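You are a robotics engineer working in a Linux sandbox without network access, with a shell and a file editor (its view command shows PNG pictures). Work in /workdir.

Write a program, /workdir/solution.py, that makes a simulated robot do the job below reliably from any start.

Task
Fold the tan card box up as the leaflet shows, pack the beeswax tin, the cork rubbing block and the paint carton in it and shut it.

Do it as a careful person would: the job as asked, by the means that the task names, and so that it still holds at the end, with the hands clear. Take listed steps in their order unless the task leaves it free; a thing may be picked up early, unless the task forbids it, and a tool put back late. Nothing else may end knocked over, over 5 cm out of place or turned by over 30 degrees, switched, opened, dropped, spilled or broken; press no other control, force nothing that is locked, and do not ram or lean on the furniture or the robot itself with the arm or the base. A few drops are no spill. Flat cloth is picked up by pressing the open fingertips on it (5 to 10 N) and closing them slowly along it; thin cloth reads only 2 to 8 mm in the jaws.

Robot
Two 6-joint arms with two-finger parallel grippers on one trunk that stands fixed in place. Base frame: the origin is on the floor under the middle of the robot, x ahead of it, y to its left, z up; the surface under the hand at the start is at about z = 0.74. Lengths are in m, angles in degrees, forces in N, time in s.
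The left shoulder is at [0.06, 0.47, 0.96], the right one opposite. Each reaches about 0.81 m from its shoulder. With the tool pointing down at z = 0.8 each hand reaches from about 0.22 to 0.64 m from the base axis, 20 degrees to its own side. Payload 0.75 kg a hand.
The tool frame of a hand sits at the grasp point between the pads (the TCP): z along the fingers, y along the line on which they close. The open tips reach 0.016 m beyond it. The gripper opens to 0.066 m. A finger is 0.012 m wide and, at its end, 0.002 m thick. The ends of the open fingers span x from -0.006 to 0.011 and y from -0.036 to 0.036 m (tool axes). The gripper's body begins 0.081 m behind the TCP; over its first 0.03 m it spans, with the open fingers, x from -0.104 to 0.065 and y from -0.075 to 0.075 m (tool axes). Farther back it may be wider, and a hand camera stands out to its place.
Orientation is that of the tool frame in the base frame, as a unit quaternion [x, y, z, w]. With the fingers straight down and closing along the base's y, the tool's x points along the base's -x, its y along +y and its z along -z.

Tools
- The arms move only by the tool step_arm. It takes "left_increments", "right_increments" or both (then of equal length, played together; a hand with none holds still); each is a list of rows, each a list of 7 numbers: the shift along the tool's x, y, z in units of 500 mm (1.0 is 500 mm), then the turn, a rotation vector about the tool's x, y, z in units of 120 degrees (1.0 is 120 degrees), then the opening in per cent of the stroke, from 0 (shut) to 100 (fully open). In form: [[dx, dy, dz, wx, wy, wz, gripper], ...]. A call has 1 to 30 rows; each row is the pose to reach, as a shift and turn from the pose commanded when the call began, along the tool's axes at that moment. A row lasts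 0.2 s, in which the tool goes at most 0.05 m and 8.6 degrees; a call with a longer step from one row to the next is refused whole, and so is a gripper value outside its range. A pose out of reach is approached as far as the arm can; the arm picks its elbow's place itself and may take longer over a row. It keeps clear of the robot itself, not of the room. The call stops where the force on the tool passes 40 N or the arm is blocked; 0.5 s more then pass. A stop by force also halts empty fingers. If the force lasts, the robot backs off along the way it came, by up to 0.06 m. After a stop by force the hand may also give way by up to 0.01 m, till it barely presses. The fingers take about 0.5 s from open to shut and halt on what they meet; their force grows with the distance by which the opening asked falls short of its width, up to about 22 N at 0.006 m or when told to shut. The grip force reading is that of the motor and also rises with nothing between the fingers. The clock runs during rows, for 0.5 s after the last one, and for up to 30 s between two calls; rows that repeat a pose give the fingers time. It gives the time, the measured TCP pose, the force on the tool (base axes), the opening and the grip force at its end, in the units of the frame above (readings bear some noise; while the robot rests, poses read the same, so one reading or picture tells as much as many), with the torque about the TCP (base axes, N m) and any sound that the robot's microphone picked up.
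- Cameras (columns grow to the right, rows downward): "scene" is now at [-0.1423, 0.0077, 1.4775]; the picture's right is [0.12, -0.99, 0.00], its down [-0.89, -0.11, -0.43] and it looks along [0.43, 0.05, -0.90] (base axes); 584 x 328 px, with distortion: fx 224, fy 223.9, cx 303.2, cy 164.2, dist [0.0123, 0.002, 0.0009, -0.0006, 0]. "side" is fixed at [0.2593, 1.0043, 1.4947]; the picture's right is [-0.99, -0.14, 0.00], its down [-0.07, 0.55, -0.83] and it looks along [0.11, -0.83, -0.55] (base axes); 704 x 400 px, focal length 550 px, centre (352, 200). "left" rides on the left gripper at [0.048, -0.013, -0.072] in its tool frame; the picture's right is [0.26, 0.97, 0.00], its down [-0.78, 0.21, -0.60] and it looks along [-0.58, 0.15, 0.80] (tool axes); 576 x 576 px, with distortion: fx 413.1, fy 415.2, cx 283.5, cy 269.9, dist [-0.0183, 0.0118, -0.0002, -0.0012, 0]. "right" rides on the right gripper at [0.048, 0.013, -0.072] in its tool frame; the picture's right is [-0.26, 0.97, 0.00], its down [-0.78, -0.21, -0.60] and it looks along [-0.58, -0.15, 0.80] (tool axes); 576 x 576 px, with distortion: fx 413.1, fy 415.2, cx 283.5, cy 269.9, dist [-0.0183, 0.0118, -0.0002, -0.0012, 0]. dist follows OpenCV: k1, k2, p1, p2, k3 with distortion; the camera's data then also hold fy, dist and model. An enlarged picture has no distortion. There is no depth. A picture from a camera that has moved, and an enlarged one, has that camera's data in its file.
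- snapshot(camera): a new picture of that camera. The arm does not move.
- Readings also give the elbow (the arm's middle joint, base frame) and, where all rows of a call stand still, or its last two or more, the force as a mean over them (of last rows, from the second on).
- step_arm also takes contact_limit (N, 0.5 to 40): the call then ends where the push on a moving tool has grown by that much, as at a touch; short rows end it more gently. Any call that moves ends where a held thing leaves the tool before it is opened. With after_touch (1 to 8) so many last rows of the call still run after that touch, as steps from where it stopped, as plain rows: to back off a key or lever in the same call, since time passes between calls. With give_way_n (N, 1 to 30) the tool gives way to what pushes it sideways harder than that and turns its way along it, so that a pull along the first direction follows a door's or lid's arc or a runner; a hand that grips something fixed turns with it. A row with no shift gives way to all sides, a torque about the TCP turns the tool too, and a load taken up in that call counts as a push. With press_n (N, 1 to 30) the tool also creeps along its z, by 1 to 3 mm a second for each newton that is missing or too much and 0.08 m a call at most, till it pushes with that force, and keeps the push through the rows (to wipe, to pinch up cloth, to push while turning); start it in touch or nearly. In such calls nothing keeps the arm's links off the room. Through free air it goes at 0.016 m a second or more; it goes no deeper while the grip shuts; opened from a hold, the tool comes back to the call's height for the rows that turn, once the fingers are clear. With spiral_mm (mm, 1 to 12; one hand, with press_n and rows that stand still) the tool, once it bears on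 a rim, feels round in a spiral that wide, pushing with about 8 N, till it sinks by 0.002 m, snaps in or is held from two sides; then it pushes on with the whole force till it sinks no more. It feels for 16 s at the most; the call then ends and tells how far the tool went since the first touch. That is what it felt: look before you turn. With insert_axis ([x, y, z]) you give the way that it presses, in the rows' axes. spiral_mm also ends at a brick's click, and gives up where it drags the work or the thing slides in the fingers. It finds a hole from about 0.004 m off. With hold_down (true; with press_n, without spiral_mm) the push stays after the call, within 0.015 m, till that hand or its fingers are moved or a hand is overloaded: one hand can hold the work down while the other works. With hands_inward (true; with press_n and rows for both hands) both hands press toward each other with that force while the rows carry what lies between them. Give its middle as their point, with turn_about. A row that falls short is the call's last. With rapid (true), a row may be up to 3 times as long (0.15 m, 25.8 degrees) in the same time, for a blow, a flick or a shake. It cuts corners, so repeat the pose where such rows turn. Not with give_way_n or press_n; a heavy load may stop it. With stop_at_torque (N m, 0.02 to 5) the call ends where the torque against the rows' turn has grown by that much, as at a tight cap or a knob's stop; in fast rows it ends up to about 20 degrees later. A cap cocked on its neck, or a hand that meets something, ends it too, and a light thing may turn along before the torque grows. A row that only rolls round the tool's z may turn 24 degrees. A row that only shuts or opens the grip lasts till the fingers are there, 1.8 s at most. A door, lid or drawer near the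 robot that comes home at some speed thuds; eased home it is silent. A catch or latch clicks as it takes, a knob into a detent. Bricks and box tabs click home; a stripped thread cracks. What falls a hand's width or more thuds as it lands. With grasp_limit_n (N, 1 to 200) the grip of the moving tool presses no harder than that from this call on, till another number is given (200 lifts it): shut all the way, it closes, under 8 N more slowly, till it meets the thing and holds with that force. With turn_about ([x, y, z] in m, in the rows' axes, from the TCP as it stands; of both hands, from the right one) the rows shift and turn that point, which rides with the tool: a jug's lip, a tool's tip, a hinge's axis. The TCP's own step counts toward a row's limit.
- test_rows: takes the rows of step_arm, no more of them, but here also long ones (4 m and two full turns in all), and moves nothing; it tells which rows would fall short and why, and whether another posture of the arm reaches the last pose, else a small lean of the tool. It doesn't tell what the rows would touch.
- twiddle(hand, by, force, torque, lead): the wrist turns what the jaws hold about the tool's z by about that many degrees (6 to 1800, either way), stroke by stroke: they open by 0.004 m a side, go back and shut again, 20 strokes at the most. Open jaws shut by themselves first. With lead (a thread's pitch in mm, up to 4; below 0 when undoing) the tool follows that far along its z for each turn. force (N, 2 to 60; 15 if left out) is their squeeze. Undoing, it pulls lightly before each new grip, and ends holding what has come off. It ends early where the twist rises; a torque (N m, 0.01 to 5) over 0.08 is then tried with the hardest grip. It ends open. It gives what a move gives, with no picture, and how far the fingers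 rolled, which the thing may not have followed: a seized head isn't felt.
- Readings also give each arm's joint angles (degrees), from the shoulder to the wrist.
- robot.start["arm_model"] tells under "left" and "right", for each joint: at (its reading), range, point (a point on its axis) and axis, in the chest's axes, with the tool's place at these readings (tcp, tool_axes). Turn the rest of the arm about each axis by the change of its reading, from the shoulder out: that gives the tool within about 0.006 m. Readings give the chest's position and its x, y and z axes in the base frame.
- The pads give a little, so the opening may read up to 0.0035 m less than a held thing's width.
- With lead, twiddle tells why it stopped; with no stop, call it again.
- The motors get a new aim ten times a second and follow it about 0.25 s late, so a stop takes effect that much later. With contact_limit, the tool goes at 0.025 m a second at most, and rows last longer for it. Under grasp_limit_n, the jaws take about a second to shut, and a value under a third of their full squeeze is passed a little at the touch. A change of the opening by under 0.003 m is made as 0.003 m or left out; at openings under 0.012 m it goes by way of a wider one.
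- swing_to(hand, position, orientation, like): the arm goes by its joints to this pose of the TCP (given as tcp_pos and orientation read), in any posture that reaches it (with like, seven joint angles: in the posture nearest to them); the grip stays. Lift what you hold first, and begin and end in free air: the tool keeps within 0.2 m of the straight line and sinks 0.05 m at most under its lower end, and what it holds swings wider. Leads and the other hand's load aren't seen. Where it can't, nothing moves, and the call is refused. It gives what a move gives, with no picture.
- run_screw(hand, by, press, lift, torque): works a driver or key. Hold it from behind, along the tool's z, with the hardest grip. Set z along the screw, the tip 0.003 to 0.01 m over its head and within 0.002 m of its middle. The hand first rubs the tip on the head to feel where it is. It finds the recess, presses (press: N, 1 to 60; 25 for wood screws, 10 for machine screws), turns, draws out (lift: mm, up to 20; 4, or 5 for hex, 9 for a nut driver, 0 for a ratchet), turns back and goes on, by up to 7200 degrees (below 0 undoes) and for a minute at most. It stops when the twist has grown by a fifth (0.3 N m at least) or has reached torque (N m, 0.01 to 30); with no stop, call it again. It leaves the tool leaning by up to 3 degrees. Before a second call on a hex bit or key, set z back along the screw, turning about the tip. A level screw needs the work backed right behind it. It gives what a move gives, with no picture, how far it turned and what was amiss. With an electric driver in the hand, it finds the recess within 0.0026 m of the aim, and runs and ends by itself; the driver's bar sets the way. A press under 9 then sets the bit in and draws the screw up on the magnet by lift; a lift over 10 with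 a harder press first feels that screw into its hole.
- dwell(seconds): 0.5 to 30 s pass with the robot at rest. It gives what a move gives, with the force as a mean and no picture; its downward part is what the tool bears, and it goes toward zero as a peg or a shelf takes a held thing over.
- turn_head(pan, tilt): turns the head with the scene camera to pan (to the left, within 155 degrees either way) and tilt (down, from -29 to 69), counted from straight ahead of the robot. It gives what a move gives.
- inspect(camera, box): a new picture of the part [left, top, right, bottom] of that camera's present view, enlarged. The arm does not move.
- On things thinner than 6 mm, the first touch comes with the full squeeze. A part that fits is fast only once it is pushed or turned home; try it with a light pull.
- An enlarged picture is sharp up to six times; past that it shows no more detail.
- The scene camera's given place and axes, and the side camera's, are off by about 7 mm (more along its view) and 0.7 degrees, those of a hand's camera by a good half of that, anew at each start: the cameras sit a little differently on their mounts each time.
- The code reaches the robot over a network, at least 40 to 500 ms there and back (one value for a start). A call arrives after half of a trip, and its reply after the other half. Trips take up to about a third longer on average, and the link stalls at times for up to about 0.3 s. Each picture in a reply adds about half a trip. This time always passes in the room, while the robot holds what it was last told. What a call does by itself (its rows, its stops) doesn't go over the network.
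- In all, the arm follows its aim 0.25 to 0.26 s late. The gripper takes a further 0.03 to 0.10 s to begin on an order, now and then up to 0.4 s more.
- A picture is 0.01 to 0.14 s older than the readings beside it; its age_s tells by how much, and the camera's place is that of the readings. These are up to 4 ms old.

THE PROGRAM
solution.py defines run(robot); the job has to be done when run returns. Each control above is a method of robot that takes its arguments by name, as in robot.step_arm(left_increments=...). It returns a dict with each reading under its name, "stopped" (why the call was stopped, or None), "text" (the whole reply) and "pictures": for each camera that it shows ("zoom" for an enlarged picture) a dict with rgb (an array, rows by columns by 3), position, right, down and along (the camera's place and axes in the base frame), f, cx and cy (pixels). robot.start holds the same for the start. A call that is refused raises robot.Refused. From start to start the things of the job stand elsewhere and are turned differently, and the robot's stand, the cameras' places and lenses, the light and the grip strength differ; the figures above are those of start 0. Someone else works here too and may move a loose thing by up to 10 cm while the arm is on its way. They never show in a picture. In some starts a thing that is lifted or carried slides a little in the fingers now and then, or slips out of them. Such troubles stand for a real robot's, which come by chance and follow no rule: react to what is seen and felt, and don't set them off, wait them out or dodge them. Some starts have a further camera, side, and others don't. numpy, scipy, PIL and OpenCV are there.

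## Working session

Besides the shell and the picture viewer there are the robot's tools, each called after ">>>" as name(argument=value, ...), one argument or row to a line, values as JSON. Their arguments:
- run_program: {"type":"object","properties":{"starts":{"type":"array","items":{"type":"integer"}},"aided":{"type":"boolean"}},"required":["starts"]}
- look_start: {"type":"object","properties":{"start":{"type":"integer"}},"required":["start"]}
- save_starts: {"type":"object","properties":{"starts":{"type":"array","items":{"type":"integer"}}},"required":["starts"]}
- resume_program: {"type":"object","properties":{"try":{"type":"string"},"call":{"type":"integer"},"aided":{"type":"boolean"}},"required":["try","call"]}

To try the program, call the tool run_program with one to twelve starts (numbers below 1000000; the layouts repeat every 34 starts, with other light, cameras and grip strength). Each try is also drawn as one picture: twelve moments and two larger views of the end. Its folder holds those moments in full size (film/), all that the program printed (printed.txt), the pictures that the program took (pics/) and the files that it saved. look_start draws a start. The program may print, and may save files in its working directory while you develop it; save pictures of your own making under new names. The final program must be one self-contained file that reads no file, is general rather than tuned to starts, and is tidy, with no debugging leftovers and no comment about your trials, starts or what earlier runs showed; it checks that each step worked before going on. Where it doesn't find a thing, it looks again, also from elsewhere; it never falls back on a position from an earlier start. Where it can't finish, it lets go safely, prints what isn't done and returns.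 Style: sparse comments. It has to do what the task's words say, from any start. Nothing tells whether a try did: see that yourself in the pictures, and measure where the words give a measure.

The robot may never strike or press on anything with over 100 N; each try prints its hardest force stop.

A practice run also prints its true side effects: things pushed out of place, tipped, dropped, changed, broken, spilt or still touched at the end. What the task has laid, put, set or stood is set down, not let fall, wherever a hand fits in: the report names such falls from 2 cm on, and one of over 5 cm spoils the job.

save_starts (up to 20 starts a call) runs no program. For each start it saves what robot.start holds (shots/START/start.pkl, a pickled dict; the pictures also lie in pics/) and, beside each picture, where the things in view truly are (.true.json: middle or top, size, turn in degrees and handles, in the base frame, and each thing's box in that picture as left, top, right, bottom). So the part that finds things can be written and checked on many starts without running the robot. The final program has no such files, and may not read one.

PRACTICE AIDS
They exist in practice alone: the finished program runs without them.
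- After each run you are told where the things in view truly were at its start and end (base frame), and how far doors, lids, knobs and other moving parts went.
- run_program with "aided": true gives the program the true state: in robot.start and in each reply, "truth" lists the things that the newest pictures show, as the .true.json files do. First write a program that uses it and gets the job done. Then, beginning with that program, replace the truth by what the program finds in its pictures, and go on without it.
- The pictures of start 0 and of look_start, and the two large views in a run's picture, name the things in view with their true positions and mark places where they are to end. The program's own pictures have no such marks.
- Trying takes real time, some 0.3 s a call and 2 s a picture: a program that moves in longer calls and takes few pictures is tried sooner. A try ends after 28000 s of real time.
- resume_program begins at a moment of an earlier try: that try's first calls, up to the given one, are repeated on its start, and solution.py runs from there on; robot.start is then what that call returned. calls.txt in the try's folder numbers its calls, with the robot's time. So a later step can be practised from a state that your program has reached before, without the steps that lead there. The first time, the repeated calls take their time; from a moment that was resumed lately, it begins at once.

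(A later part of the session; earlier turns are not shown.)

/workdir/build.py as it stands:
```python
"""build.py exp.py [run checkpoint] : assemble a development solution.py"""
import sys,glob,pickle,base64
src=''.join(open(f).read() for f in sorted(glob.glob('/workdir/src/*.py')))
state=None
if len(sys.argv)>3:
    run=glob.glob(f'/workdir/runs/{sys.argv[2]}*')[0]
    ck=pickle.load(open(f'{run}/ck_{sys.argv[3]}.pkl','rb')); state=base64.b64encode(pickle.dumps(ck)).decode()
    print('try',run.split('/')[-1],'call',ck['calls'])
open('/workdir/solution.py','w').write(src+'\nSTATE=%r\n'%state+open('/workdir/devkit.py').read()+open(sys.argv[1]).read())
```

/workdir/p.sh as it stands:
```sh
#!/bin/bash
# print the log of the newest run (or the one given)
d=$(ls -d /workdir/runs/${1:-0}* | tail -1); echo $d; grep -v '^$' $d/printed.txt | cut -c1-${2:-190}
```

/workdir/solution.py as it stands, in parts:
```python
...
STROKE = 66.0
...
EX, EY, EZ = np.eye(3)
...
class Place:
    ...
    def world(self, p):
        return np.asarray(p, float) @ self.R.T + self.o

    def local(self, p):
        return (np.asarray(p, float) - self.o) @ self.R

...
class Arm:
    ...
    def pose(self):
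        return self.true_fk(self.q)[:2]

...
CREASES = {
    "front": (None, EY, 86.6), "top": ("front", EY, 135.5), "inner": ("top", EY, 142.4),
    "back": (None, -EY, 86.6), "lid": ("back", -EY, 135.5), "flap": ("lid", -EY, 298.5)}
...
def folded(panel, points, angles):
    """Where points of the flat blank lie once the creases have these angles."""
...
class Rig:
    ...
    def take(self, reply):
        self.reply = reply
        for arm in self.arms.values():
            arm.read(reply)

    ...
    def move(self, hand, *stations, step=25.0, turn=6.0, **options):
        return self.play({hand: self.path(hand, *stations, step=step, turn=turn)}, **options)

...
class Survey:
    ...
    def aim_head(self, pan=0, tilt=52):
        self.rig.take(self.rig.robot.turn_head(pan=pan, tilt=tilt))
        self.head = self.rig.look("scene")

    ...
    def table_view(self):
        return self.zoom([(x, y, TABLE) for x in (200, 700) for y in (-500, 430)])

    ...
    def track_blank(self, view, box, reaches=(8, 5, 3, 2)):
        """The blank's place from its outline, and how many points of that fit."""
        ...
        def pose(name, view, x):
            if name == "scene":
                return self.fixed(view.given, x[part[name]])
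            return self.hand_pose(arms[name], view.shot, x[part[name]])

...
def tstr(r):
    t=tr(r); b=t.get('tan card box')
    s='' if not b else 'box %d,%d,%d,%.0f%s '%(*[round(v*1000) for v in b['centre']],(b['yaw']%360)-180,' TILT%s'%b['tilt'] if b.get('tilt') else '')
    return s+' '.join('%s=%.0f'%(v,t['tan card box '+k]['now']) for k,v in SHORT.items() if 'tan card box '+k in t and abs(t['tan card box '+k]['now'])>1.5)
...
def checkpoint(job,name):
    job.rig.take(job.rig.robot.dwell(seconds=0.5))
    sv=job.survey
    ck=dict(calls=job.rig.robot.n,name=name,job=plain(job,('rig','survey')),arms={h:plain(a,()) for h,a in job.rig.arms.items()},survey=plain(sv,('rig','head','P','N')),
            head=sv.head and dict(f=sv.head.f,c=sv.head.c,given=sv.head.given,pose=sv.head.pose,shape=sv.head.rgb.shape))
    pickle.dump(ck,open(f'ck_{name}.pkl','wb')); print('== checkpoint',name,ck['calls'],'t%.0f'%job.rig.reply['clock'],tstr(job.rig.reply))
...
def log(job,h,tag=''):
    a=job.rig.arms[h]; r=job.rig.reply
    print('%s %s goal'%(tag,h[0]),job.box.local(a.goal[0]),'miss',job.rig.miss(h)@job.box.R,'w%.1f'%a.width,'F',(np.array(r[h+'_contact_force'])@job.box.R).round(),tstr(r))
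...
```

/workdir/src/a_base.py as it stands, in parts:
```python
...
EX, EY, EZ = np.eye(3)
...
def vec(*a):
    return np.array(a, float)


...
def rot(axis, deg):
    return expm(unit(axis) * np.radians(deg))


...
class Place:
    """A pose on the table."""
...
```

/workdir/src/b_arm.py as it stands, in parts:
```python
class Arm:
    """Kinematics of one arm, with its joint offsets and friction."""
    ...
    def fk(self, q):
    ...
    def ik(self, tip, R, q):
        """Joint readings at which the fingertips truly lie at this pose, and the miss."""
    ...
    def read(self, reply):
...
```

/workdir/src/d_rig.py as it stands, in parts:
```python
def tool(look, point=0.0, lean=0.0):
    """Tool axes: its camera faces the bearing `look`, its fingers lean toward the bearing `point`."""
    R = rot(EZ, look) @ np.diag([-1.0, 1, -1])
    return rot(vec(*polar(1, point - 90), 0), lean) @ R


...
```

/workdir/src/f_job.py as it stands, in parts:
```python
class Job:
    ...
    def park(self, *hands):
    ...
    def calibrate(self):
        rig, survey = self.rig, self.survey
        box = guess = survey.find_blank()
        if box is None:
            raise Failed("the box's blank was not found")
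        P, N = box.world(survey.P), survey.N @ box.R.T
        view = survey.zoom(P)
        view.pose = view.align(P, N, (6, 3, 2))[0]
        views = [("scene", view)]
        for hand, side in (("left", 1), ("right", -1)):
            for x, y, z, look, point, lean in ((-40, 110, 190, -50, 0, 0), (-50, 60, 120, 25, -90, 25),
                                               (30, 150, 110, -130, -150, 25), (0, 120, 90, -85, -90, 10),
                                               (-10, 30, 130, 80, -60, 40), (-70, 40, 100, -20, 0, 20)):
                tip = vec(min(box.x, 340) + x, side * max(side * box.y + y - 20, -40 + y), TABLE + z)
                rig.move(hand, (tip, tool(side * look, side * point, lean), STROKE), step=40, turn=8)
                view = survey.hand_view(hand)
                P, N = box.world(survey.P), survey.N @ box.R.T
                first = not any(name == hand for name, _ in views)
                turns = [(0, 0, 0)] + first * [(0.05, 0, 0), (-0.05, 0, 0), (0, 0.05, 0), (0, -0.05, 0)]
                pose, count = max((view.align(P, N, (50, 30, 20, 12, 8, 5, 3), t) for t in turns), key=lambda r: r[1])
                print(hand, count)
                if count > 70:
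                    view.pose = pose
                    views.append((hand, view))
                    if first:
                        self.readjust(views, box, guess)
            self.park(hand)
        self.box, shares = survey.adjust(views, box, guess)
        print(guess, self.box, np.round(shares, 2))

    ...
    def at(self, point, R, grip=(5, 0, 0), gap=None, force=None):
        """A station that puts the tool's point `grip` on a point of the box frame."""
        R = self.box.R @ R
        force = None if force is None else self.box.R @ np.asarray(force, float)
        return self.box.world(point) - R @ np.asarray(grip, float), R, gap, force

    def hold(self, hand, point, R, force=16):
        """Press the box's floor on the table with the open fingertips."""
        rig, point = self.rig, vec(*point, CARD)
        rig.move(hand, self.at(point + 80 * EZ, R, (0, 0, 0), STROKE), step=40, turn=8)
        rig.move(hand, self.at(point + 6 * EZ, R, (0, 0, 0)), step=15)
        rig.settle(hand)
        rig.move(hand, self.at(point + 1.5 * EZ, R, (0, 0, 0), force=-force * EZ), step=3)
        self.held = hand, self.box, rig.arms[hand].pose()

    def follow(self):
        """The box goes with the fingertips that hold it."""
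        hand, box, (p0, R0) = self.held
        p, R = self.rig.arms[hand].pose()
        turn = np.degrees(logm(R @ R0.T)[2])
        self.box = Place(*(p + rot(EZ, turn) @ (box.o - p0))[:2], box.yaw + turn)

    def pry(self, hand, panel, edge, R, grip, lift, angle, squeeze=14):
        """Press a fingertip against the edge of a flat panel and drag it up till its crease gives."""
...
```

>>> resume_program(
  try="017_start4",
  call=40,
  aided=true,
)

```text
start 4: the program ran to its end; ended at 267 s after 43 calls; force stops 0; side effects: kit is still touched; picture: runs/018_start4/film.png
truly, at the start (base frame, m): tan card box middle [0.326, 0.027, 0.741], turned -175.0 degrees; beeswax tin middle [0.567, -0.113, 0.75], turned -142.0 degrees; tan card box inside top [0.326, 0.026, 0.743], turned -175.0 degrees; cork rubbing block middle [0.519, 0.007, 0.75], turned 99.0 degrees; paint carton middle [0.542, 0.131, 0.75], turned 9.0 degrees; tan card box left front ear middle [0.432, 0.149, 0.741], turned to -0.0 degrees (shut 90.0, open 0.0); tan card box wall top middle [0.314, 0.166, 0.741], turned to -0.0 degrees (shut 90.0, open 0.0); tan card box inner wall middle [0.312, 0.193, 0.741], turned to -0.0 degrees (shut 90.0, open 0.0); tan card box front wall middle [0.317, 0.138, 0.741], turned to -0.0 degrees (shut 90.0, open 0.0); tan card box left side middle [0.442, 0.037, 0.741], turned to 0.0 degrees (shut 90.0, open 0.0); tan card box lid middle [0.344, -0.189, 0.741], turned to 0.0 degrees (shut 90.0, open 0.0); tan card box right front ear middle [0.201, 0.13, 0.741], turned to -0.0 degrees (shut 90.0, open 0.0); tan card box back wall middle [0.335, -0.084, 0.741], turned to -0.0 degrees (shut 90.0, open 0.0); tan card box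 right lid wing middle [0.238, -0.201, 0.741], turned to 0.0 degrees (shut 90.0, open 0.0); tan card box right back ear middle [0.219, -0.093, 0.741], turned to 0.0 degrees (shut 90.0, open 0.0); tan card box left lid wing middle [0.45, -0.184, 0.741], turned to 0.0 degrees (shut 90.0, open 0.0)
truly, at the end (base frame, m): tan card box middle [0.325, 0.031, 0.741], turned -175.0 degrees; beeswax tin middle [0.567, -0.113, 0.75], turned -142.0 degrees; tan card box inside top [0.326, 0.029, 0.743], turned -175.0 degrees; cork rubbing block middle [0.519, 0.007, 0.75], turned 99.0 degrees; paint carton middle [0.542, 0.131, 0.75], turned 9.0 degrees; tan card box left side middle [0.421, 0.04, 0.766], turned to 79.6 degrees (shut 90.0, open 0.0); tan card box left front ear middle [0.41, 0.152, 0.766], turned to -0.1 degrees (shut 90.0, open 0.0); tan card box back wall middle [0.336, -0.08, 0.741], turned to 0.1 degrees (shut 90.0, open 0.0); tan card box right side middle [0.21, 0.02, 0.742], turned to 0.1 degrees (shut 90.0, open 0.0); tan card box front wall middle [0.315, 0.141, 0.741], turned to -0.0 degrees (shut 90.0, open 0.0); tan card box left back ear middle [0.431, -0.071, 0.765], turned to -0.2 degrees (shut 90.0, open 0.0); tan card box wall top middle [0.312, 0.169, 0.742], turned to -0.0 degrees (shut 90.0, open 0.0); tan card box right back ear middle [0.22, -0.091, 0.742], turned to 0.2 degrees (shut 90.0, open 0.0); tan card box inner wall middle [0.31, 0.196, 0.742], turned to -0.0 degrees (shut 90.0, open 0.0); tan card box right front ear middle [0.199, 0.132, 0.742], turned to -0.0 degrees (shut 90.0, open 0.0); tan card box lid middle [0.346, -0.186, 0.742], turned to -0.1 degrees (shut 90.0, open 0.0)
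truly, parts that move: tan card box left front ear turns from 90 (shut) to 0 (open) degrees: -0 at the start, -0.1 to -0 on the way, -0.1 at the end; tan card box wall top turns from 90 (shut) to 0 (open) degrees: -0 at the start, -0 to -0 on the way, -0 at the end; tan card box inner wall turns from 90 (shut) to 0 (open) degrees: -0 at the start, -0 to -0 on the way, -0 at the end; tan card box front wall turns from 90 (shut) to 0 (open) degrees: -0 at the start, -0 to -0 on the way, -0 at the end; tan card box left side turns from 90 (shut) to 0 (open) degrees: 0 at the start, 0 to 134.1 on the way, 79.6 at the end; tan card box lid turns from 90 (shut) to 0 (open) degrees: 0 at the start, -0.1 to 0 on the way, -0.1 at the end; tan card box right front ear turns from 90 (shut) to 0 (open) degrees: -0 at the start, -0 to -0 on the way, -0 at the end; tan card box back wall turns from 90 (shut) to 0 (open) degrees: -0 at the start, -0 to 0.1 on the way, 0.1 at the end
touch l goal [107.   50.    6.9] miss [1.3 0.1 0.1] w66.0 F [ 15. -16.  -5.] box 326,28,741,5 
pried l goal [101.4  50.   32.9] miss [-1.5  3.2 -1.1] w66.0 F [25. -9. -3.] box 325,29,741,5 LS=29
off (329.2, 28.5, 5.1 deg) l goal [114.7  47.3  32.9] miss [ 1.2 -1.4  2.1] w66.0 F [-12.  14.   1.] box 325,29,741,5 LS=8
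dwelt t101.4 8.5
at 60 t107.0 57.1
  back t108.7 26.4
  later t114.5 26.4
at 60 t117.3 60.7
  held t128.2 65.1
  back t129.9 36.2
  later t135.7 36.2
at 90 t138.6 92.8
  back t140.2 45.2
  later t146.2 45.2
at 90 t149.0 92.8
  back t150.7 47.8
  later t156.6 47.7
at 90 t159.4 94.3
  held t170.3 95.6
  back t171.9 55.4
  later t177.8 55.4
at 115 t180.7 115.7
  back t182.4 60.3
  later t188.2 60.2
at 115 t191.0 116.4
  held t202.0 117.1
  back t203.6 68.9
  later t209.4 68.9
at 135 t212.3 134.1
  back t214.0 73.1
  later t219.8 73.0
at 135 t222.7 134.1
  held t233.6 134.1
  back t235.3 79.7
  later t241.2 79.6
  later t267.0 79.6
```

```bash
cd /workdir && ./p.sh | tr '\n' '|'
```

```text
/workdir/runs/018_start4|touch l goal [107.   50.    6.9] miss [1.3 0.1 0.1] w66.0 F [ 15. -16.  -5.] box 326,28,741,5 |pried l goal [101.4  50.   32.9] miss [-1.5  3.2 -1.1] w66.0 F [25. -9. -3.] box 325,29,741,5 LS=29|off (329.2, 28.5, 5.1 deg) l goal [114.7  47.3  32.9] miss [ 1.2 -1.4  2.1] w66.0 F [-12.  14.   1.] box 325,29,741,5 LS=8|dwelt t101.4 8.5|at 60 t107.0 57.1|  back t108.7 26.4|  later t114.5 26.4|at 60 t117.3 60.7|  held t128.2 65.1|  back t129.9 36.2|  later t135.7 36.2|at 90 t138.6 92.8|  back t140.2 45.2|  later t146.2 45.2|at 90 t149.0 92.8|  back t150.7 47.8|  later t156.6 47.7|at 90 t159.4 94.3|  held t170.3 95.6|  back t171.9 55.4|  later t177.8 55.4|at 115 t180.7 115.7|  back t182.4 60.3|  later t188.2 60.2|at 115 t191.0 116.4|  held t202.0 117.1|  back t203.6 68.9|  later t209.4 68.9|at 135 t212.3 134.1|  back t214.0 73.1|  later t219.8 73.0|at 135 t222.7 134.1|  held t233.6 134.1|  back t235.3 79.7|  later t241.2 79.6|  later t267.0 79.6|
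```

```bash
cd /workdir && cat > lib.py <<'EOF'
import glob,pickle
exec(''.join(open(f).read() for f in sorted(glob.glob('/workdir/src/*.py'))))
np.set_printoptions(precision=1,suppress=True,linewidth=200)
def start(n): return pickle.load(open(f'/workdir/shots/{n}/start.pkl','rb'))
EOF
python3 - <<'EOF'
from lib import *
s=start(7)
for h,sg in(('left',1),('right',-1)):
  a=Arm(h,s)
  for tip,R in(((490,55,745),rot(EY,12)@tool(-90)),((490,55,745),rot(EY,12)@tool(90,-90,15)),((275,55,745),rot(EY,-6)@tool(90,-90,0)),((385,150,760),tool(0,-90,45)),((385,150,760),tool(180,-90,45))):
    M=np.diag([1,sg,1]); q,m=a.ik(M@vec(*tip),M@R@np.diag([1,sg,1]),a.q); print(h,np.degrees(q),round(m,1))
EOF
ls *.png pics shots/4/pics | head -30
```

```text
left [ 41.2  67.7  21.5   7.8  93.5 -49. ] 162.8
left [ 37.2  67.7  33.9  19.6  78.4 124.6] 10.8
left [ 65.1  38.3  93.2  -7.5  46.1 160.2] 0.0
left [ 27.2  34.4 116.3  84.1  39.2 -46.4] 0.0
left [ 27.3  34.4 116.3  84.2  39.1 133.5] 0.0
right [ 41.2  67.7   4.3   7.9 102.1 -47.8] 71.2
right [ 37.2  67.7  33.8  19.6  78.4 124.6] 11.2
right [ 65.1  38.4  93.2  -7.5  46.1 160.2] 0.0
right [ 27.3  34.4 116.2  84.1  39.2 -46.4] 0.0
right [ 27.3  34.4 116.3  84.2  39.1 133.5] 0.0
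m.png
m1.png
rect_raw.png

pics:

shots/4/pics:
000_left.json
000_left.png
000_left.true.json
000_right.json
000_right.png
000_right.true.json
000_scene.json
000_scene.png
000_scene.true.json
000_side.json
000_side.png
000_side.true.json
```

```bash
cd /workdir && python3 - <<'EOF'
from lib import *
a=Arm('left',start(7))
print(a.points, a.axes.round(2), np.degrees(a.at))
for sh in(50,55,60,64,67):
    out=[]
    for el in (2,20,35,50,65,80,95):
        p,R,J=a.fk(np.radians([0,sh,el,0,0,0])); w=p-184*R[:,2]
        out.append('(%d,%d)'%(np.hypot(w[0]-60,w[1]-470),w[2]-740))
    print(sh,*out)
EOF
```

```text
[[  60.   470.   912.1]
 [  60.   470.   960.1]
 [ 173.2  312.9 1196.8]
 [ 290.1  150.7 1192.3]
 [ 348.5   69.5 1190. ]
 [ 347.5   71.  1085.3]] [[ 0.   0.  -1. ]
 [ 0.8  0.6  0. ]
 [ 0.8  0.6  0. ]
 [-0.6  0.8  0. ]
 [ 0.8  0.6  0. ]
 [ 0.  -0.   1. ]] [54.2 28.1 63.2  0.  89.7 54.1]
50 (516,561) (564,475) (582,394) (579,312) (554,233) (509,164) (449,108)
55 (544,515) (584,424) (595,343) (584,261) (553,185) (503,119) (437,69)
60 (568,466) (600,373) (604,290) (586,210) (548,137) (492,76) (422,32)
64 (584,426) (609,330) (607,248) (584,169) (541,99) (481,42) (408,3)
67 (594,395) (614,298) (608,216) (580,138) (533,71) (471,17) (396,-17)
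```

```bash
cd /workdir && cat >> src/f_job.py <<'EOF'

    def drag(self, place, force=6):
        hand, box, (p, R) = self.held
        goal = place.world(box.local(p)) - 1.5 * EZ, place.R @ box.R.T @ R, None
        self.rig.move(hand, (None, None, None, -force * EZ), (*goal, -force * EZ), step=12, turn=3)
        self.rig.move(hand, (*goal, -16 * EZ))
        self.follow()

    def relocate(self):
        box, count = self.survey.track_blank(self.survey.table_view(), self.box, (4, 3, 2))
        print('relocate', self.box, box, count, tstr(self.rig.reply))
        self.box = box
        self.held = self.held[0], box, self.rig.arms[self.held[0]].pose()

    def raise_side(self, name, over=150):
        rig, out = self.rig, CREASES[name][1]
        s, y = out[0], 55
        upright, grip = tool(90, -90, 15 * (s > 0)), (0, -33 * s, 0)
        self.pry("left", name, (140.3 * s, y), rot(EY, 12 if s > 0 else -6) @ upright, grip, 4, 45)

        def station(angle, force=0, off=0):
            lean = 16 if s > 0 else np.interp(angle, (15, 60), (6, 16))
            pad = rot(EY, s * (lean + 6)) @ EZ
            if angle < 84 - lean:
                point = folded(name, (140.3 * s, y, -off), {name: angle}) - np.interp(angle, (12, 30), (9, 12)) * pad
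            else:
                point = folded(name, (128.3 * s, y, -off), {name: angle})
            push = rot(EY, -s * angle) @ (EZ - out * (angle < 45)) * force
            return self.at(point, rot(EY, s * lean) @ upright, grip, force=push)

        rig.move("left", station(12, off=2), station(18), step=5)
        log(self, "left", 'under')
        rig.move("left", *[station(a, 3) for a in np.linspace(18, over, 16)])
        log(self, "left", 'over')
        rig.take(rig.robot.dwell(seconds=10))
        log(self, "left", 'held')
        rig.move("left", *[station(a, off=3) for a in np.linspace(over - 10, 72, 8)])
        log(self, "left", 'back')
        tip, R = rig.arms["left"].goal
        rig.move("left", (tip + 40 * EZ,))
        self.follow()
EOF
python3 - <<'EOF'
s=open('/workdir/src/f_job.py').read()
s=s.replace("def hold(self, hand, point, R, force=16):","def hold(self, hand, point, R, gap=STROKE, force=16):").replace("self.at(point + 80 * EZ, R, (0, 0, 0), STROKE)","self.at(point + 80 * EZ, R, (0, 0, 0), gap)")
s=s.replace("""            self.park(hand)
""","""            self.park(hand)
""")
open('/workdir/src/f_job.py','w').write(s)
EOF
cat > exp.py <<'EOF'
def experiment(job,at):
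    rig=job.rig
    if at is None:
        job.park('left','right'); job.survey.aim_head(); job.calibrate(); checkpoint(job,'cal')
        return
EOF
python3 build.py exp.py; grep -n "aim_head\|park" runs/008_start4/solution.py | tail -4
```

```text
360:    def aim_head(self, pan=0, tilt=52):
475:    def park(self, *hands):
510:            self.park(hand)
568:    job.park(*HANDS); job.survey.aim_head(); job.calibrate()
```

>>> run_program(
  starts=[7],
  aided=true,
)

```text
start 7: the program ran to its end; ended at 56 s after 32 calls; force stops 0; side effects: none; picture: runs/019_start7/film.png
truly, at the start (base frame, m): tan card box middle [0.382, -0.002, 0.741], turned -179.0 degrees; beeswax tin middle [0.594, -0.267, 0.75], turned 9.0 degrees; tan card box inside top [0.382, -0.004, 0.743], turned -179.0 degrees; cork rubbing block middle [0.614, -0.112, 0.75], turned 108.0 degrees; paint carton middle [0.589, 0.057, 0.75], turned -151.0 degrees; tan card box front wall middle [0.38, 0.109, 0.741], turned to -0.0 degrees (shut 90.0, open 0.0); tan card box wall top middle [0.38, 0.137, 0.741], turned to -0.0 degrees (shut 90.0, open 0.0); tan card box right front ear middle [0.264, 0.108, 0.741], turned to -0.0 degrees (shut 90.0, open 0.0); tan card box right side middle [0.266, -0.005, 0.741], turned to 0.0 degrees (shut 90.0, open 0.0); tan card box inner wall middle [0.379, 0.164, 0.741], turned to -0.0 degrees (shut 90.0, open 0.0); tan card box left front ear middle [0.496, 0.112, 0.741], turned to -0.0 degrees (shut 90.0, open 0.0); tan card box left side middle [0.499, 0.0, 0.741], turned to 0.0 degrees (shut 90.0, open 0.0); tan card box back wall middle [0.385, -0.114, 0.741], turned to -0.0 degrees (shut 90.0, open 0.0); tan card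 box right lid wing middle [0.281, -0.225, 0.741], turned to 0.0 degrees (shut 90.0, open 0.0); tan card box right back ear middle [0.269, -0.115, 0.741], turned to 0.0 degrees (shut 90.0, open 0.0); tan card box lid middle [0.387, -0.22, 0.741], turned to 0.0 degrees (shut 90.0, open 0.0)
truly, at the end (base frame, m): tan card box middle [0.382, -0.002, 0.741], turned -179.0 degrees; beeswax tin middle [0.594, -0.267, 0.75], turned 9.0 degrees; tan card box inside top [0.382, -0.004, 0.743], turned -179.0 degrees; cork rubbing block middle [0.614, -0.112, 0.75], turned 108.0 degrees; paint carton middle [0.589, 0.057, 0.75], turned -151.0 degrees; tan card box lid flap middle [0.389, -0.321, 0.741], turned to 0.0 degrees (shut 90.0, open 0.0); tan card box right lid wing middle [0.281, -0.225, 0.741], turned to 0.0 degrees (shut 90.0, open 0.0); tan card box lid middle [0.387, -0.22, 0.741], turned to 0.0 degrees (shut 90.0, open 0.0); tan card box left lid wing middle [0.493, -0.221, 0.741], turned to 0.0 degrees (shut 90.0, open 0.0); tan card box inner wall middle [0.379, 0.164, 0.741], turned to -0.0 degrees (shut 90.0, open 0.0); tapered walnut key middle [0.582, 0.395, 0.757], turned -90.0 degrees; brass pivot pin middle [0.579, 0.479, 0.756], turned -90.0 degrees; tapered walnut key middle [0.582, 0.353, 0.757], turned -90.0 degrees; walnut treadle bar middle [0.582, 0.437, 0.756], turned -90.0 degrees; pin rest middle [0.582, 0.395, 0.747], turned -90.0 degrees; tapered walnut key middle [0.582, 0.311, 0.757], turned -90.0 degrees
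truly, parts that move: tan card box front wall turns from 90 (shut) to 0 (open) degrees: -0 at the start, -0 to -0 on the way, -0 at the end; tan card box wall top turns from 90 (shut) to 0 (open) degrees: -0 at the start, -0 to -0 on the way, -0 at the end; tan card box right front ear turns from 90 (shut) to 0 (open) degrees: -0 at the start, -0 to -0 on the way, -0 at the end; tan card box right side turns from 90 (shut) to 0 (open) degrees: 0 at the start, 0 to 0 on the way, 0 at the end; tan card box inner wall turns from 90 (shut) to 0 (open) degrees: -0 at the start, -0 to -0 on the way, -0 at the end; tan card box left front ear turns from 90 (shut) to 0 (open) degrees: -0 at the start, -0 to -0 on the way, -0 at the end; tan card box left side turns from 90 (shut) to 0 (open) degrees: 0 at the start, 0 to 0 on the way, 0 at the end; tan card box back wall turns from 90 (shut) to 0 (open) degrees: -0 at the start, -0 to -0 on the way, -0 at the end
left 252
left 171
left 171
left 240
left 178
left 150
right 175
right 129
right 138
right 156
right 142
right 103
(391.8, 0.2, 1.0 deg) (384.0, -9.4, 0.8 deg) [1.  1.  1.  1.  1.  1.  1.  1.  0.7 0.9 1.  1.  1. ]
== checkpoint cal 32 t56 box 382,-2,741,1
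```

```bash
cd /workdir && ./p.sh | tr '\n' '|'; cat > exp.py <<'EOF'
def experiment(job,at):
    rig=job.rig
    job.hold('right',(0,-20),tool(-90,90,30),45); log(job,'right')
    job.drag(Place(388,10,0)); log(job,'right'); job.park('left')
    job.relocate(); checkpoint(job,'A')
    job.raise_side('near side'); log(job,'left')
    job.drag(Place(340,10,0)); log(job,'right'); job.park('left')
    job.relocate(); checkpoint(job,'B')
    job.raise_side('far side'); job.park('left'); job.relocate(); checkpoint(job,'sides')
EOF
python3 build.py exp.py 019 cal && python3 dry.py 7
```

```text
/workdir/runs/019_start7|left 252|left 171|left 171|left 240|left 178|left 150|right 175|right 129|right 138|right 156|right 142|right 103|(391.8, 0.2, 1.0 deg) (384.0, -9.4, 0.8 deg) [1.  1.  1.  1.  1.  1.  1.  1.  0.7 0.9 1.  1.  1. ]|== checkpoint cal 32 t56 box 382,-2,741,1 |try 019_start7 call 32
dry ok, 24 lines  ! {'ldeck': 10} ['experiment:696', 'raise_side:601', 'pry:569']
  ! {'ldeck': 10} ['experiment:696', 'raise_side:601', 'pry:571']
  ! {'ldeck': 16} ['experiment:696', 'raise_side:601', 'pry:578']
  ! {'ldeck': 18} ['experiment:696', 'raise_side:613']
  ! {'ldeck': 19, 'hands': 10} ['experiment:696', 'raise_side:615']
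  ! {'hands': 17} ['experiment:696', 'raise_side:619']
```

```bash
cd /workdir && ls && wc -l src/*.py devkit.py exp.py build.py dry.py && cat src/a_base.py src/b_arm.py src/c_box.py
```

```text
006_start1.fit
006_start4.fit
build.py
dev.py
devkit.py
dry.py
exp.py
geo.py
kin.py
kin_c.py
last.sh
lib.py
lib0.py
m.png
m1.png
mont.py
p.sh
pics
rect.py
rect_raw.png
runs
shots
solution.py
src
start0
sysid.py
sysid2.py
sysid3.py
sysid4.py
t1.py
t2.py
t3.py
t4.py
t5.py
t6.py
t7.py
tab.py
vis0.py
   66 src/a_base.py
   93 src/b_arm.py
   22 src/c_box.py
   97 src/c_vision.py
   91 src/d_rig.py
  123 src/e_survey.py
  131 src/f_job.py
   65 devkit.py
    9 exp.py
    9 build.py
   66 dry.py
  772 total
import cv2
import numpy as np
from scipy.ndimage import map_coordinates
from scipy.optimize import least_squares
from scipy.spatial.transform import Rotation

# Lengths are in mm. The box frame lies on the table under the middle of the
# box's floor: Y points to the front wall, X to the side away from the robot.
TABLE = 740.0
CARD = 3.0
TIP = 16.0
STROKE = 66.0
HANDS = ("left", "right")
EX, EY, EZ = np.eye(3)


class Failed(Exception):
    pass


def vec(*a):
    return np.array(a, float)


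def unit(v):
    return np.asarray(v, float) / np.linalg.norm(v)


def expm(w):
    return cv2.Rodrigues(np.asarray(w, float))[0]


def logm(R):
    return Rotation.from_matrix(R).as_rotvec()


def rot(axis, deg):
    return expm(unit(axis) * np.radians(deg))


def frame(z, y):
    z = unit(z)
    y = unit(y - z * (z @ y))
    return np.column_stack([np.cross(y, z), y, z])


def polar(r, deg):
    return r * np.cos(np.radians(deg)), r * np.sin(np.radians(deg))


class Place:
    """A pose on the table."""

    def __init__(self, x, y, yaw):
        self.x, self.y, self.yaw = x, y, yaw
        self.o, self.R = vec(x, y, TABLE), rot(EZ, yaw)

    def world(self, p):
        return np.asarray(p, float) @ self.R.T + self.o

    def local(self, p):
        return (np.asarray(p, float) - self.o) @ self.R

    def __str__(self):
        return "(%.1f, %.1f, %.1f deg)" % (self.x, self.y, self.yaw)


class Arm:
    """Kinematics of one arm, with its joint offsets and friction."""

    USED = [0, 1, 3, 4, 5, 6]
    FRICTION = vec(0.16, 1.13, 0.42, 0.12, 0.2, 0.11)
    SAG = vec(0, -0.5, 0.04, 0, -0.1, 0)
    STIFFNESS = vec(150, 240, 300, 60, 80, 10) * 1000

    def __init__(self, name, start):
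        m = start["arm_model"][name]
        chest = vec(*start["chest position"]) * 1000
        self.name = name
        self.at = np.radians(m["at"])[self.USED]
        self.range = np.radians(m["range"])[self.USED]
        self.points = np.array(m["point"])[self.USED] * 1000 + chest
        self.axes = np.array([unit(m["axis"][i]) for i in self.USED])
        self.tcp = vec(*m["tcp"]) * 1000 + chest
        self.tool = Rotation.from_matrix(np.array(m["tool_axes"]).T).as_matrix()
        self.calib = np.zeros(15)
        self.bias = np.zeros(6)
        self.way = np.zeros(6)
        self.read(start)
        self.aim = self.reading
        self.goal = self.pose()
        self.gap = min(self.width, STROKE)

    def fk(self, q):
        R, t, axes, points = np.eye(3), np.zeros(3), [], []
        for a, c, d in zip(self.axes, self.points, q - self.at):
            axes.append(R @ a)
            points.append(R @ c + t)
            Q = expm(a * d)
            t, R = t + R @ (c - Q @ c), R @ Q
        p, axes = R @ self.tcp + t, np.array(axes)
        return p, R @ self.tool, np.vstack([np.cross(axes, p - points).T, axes.T])

    def true_fk(self, q, calib=None, lever=None):
        c = self.calib if calib is None else calib
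        lever = self.fk(q)[2][2] if lever is None else lever
        d = c[:6].copy()
        d[[1, 2, 4]] += c[6:9] * (lever[[1, 2, 4]] + (500, 290, 0)) / 1000
        p, R, J = self.fk(q + d)
        return p + TIP * R[:, 2], R, J

    def ik(self, tip, R, q):
        """Joint readings at which the fingertips truly lie at this pose, and the miss."""
        w = vec(1, 1, 1, 200, 200, 200)
        for _ in range(40):
            p, Q, J = self.true_fk(q)
            e = np.r_[tip - TIP * R[:, 2] - p + TIP * Q[:, 2], logm(R @ Q.T)] * w
            if np.abs(e).max() < 0.03:
                break
            J = J * w[:, None]
            step = np.linalg.solve(J.T @ J + 30 * np.eye(6), J.T @ e)
            q = q + step * min(1, 0.3 / np.abs(step).max())
            q = np.clip(q, self.range[:, 0] + 0.04, self.range[:, 1] - 0.04)
        return q, np.linalg.norm(e)

    def read(self, reply):
        pos = vec(*reply[self.name + "_tcp_pos"]) * 1000
        R = Rotation.from_quat(reply[self.name + "_orientation"]).as_matrix()
        q = np.radians(reply[self.name + "_joint angles"])[self.USED]
        p, Q, J = self.fk(q)
        w = vec(20, 20, 20, 1600, 1600, 1600)
        e = np.r_[pos - p, logm(R @ Q.T)] * w
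        A = np.vstack([J * w[:, None], np.eye(6) * 2000])
        self.q = q + np.linalg.lstsq(A, np.r_[e, np.zeros(6)], rcond=None)[0]
        self.reading = pos, R
        self.width = reply[self.name + "_gripper_width"] * 1000

    def pose(self):
        return self.true_fk(self.q)[:2]

    def lag(self, J):
        """By how much the joints stay behind their aims; the shoulder's friction grows with its load."""
        load = -0.0027 * (J[2, 1] + 480)
        return np.radians(self.way * self.FRICTION + self.SAG + np.eye(6)[1] * load * (self.way[1] - 1)) + self.bias

    def aims(self, path):
        """Poses to command, so that the arm follows the path in spite of its friction."""
        q, out = self.q, []
        for tip, R, gap, force in path:
            nxt, miss = self.ik(tip, R, q)
            if miss > 12:
                raise Failed("the %s hand can't reach %s" % (self.name, tip.round()))
            self.way = np.clip(self.way + (nxt - q) / np.radians(0.15), -1, 1)
            q, J = nxt, self.fk(nxt)[2]
            push = 0 if force is None else J[:3].T @ force / self.STIFFNESS
            out.append((*self.fk(q + self.lag(J) + push)[:2], gap))
        self.wanted = q
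        return out



# Each panel's parent, the way it points on the flat blank, and how far out its crease lies.
CREASES = {
    "front": (None, EY, 86.6), "top": ("front", EY, 135.5), "inner": ("top", EY, 142.4),
    "back": (None, -EY, 86.6), "lid": ("back", -EY, 135.5), "flap": ("lid", -EY, 298.5)}
for _name, _out in (("far", EX), ("near", -EX)):
    CREASES[_name + " side"] = None, _out, 91.5
    CREASES[_name + " front ear"] = _name + " side", EY, 83.3
    CREASES[_name + " back ear"] = _name + " side", -EY, 83.2
    CREASES[_name + " wing"] = "lid", _out, 87.0


def folded(panel, points, angles):
    """Where points of the flat blank lie once the creases have these angles."""
    p = np.asarray(points, float)
    while panel:
        parent, out, distance = CREASES[panel]
        crease = out * distance + EZ * CARD / 2
        p = (p - crease) @ rot(np.cross(out, EZ), angles.get(panel, 0)).T + crease
        panel = parent
    return p
```

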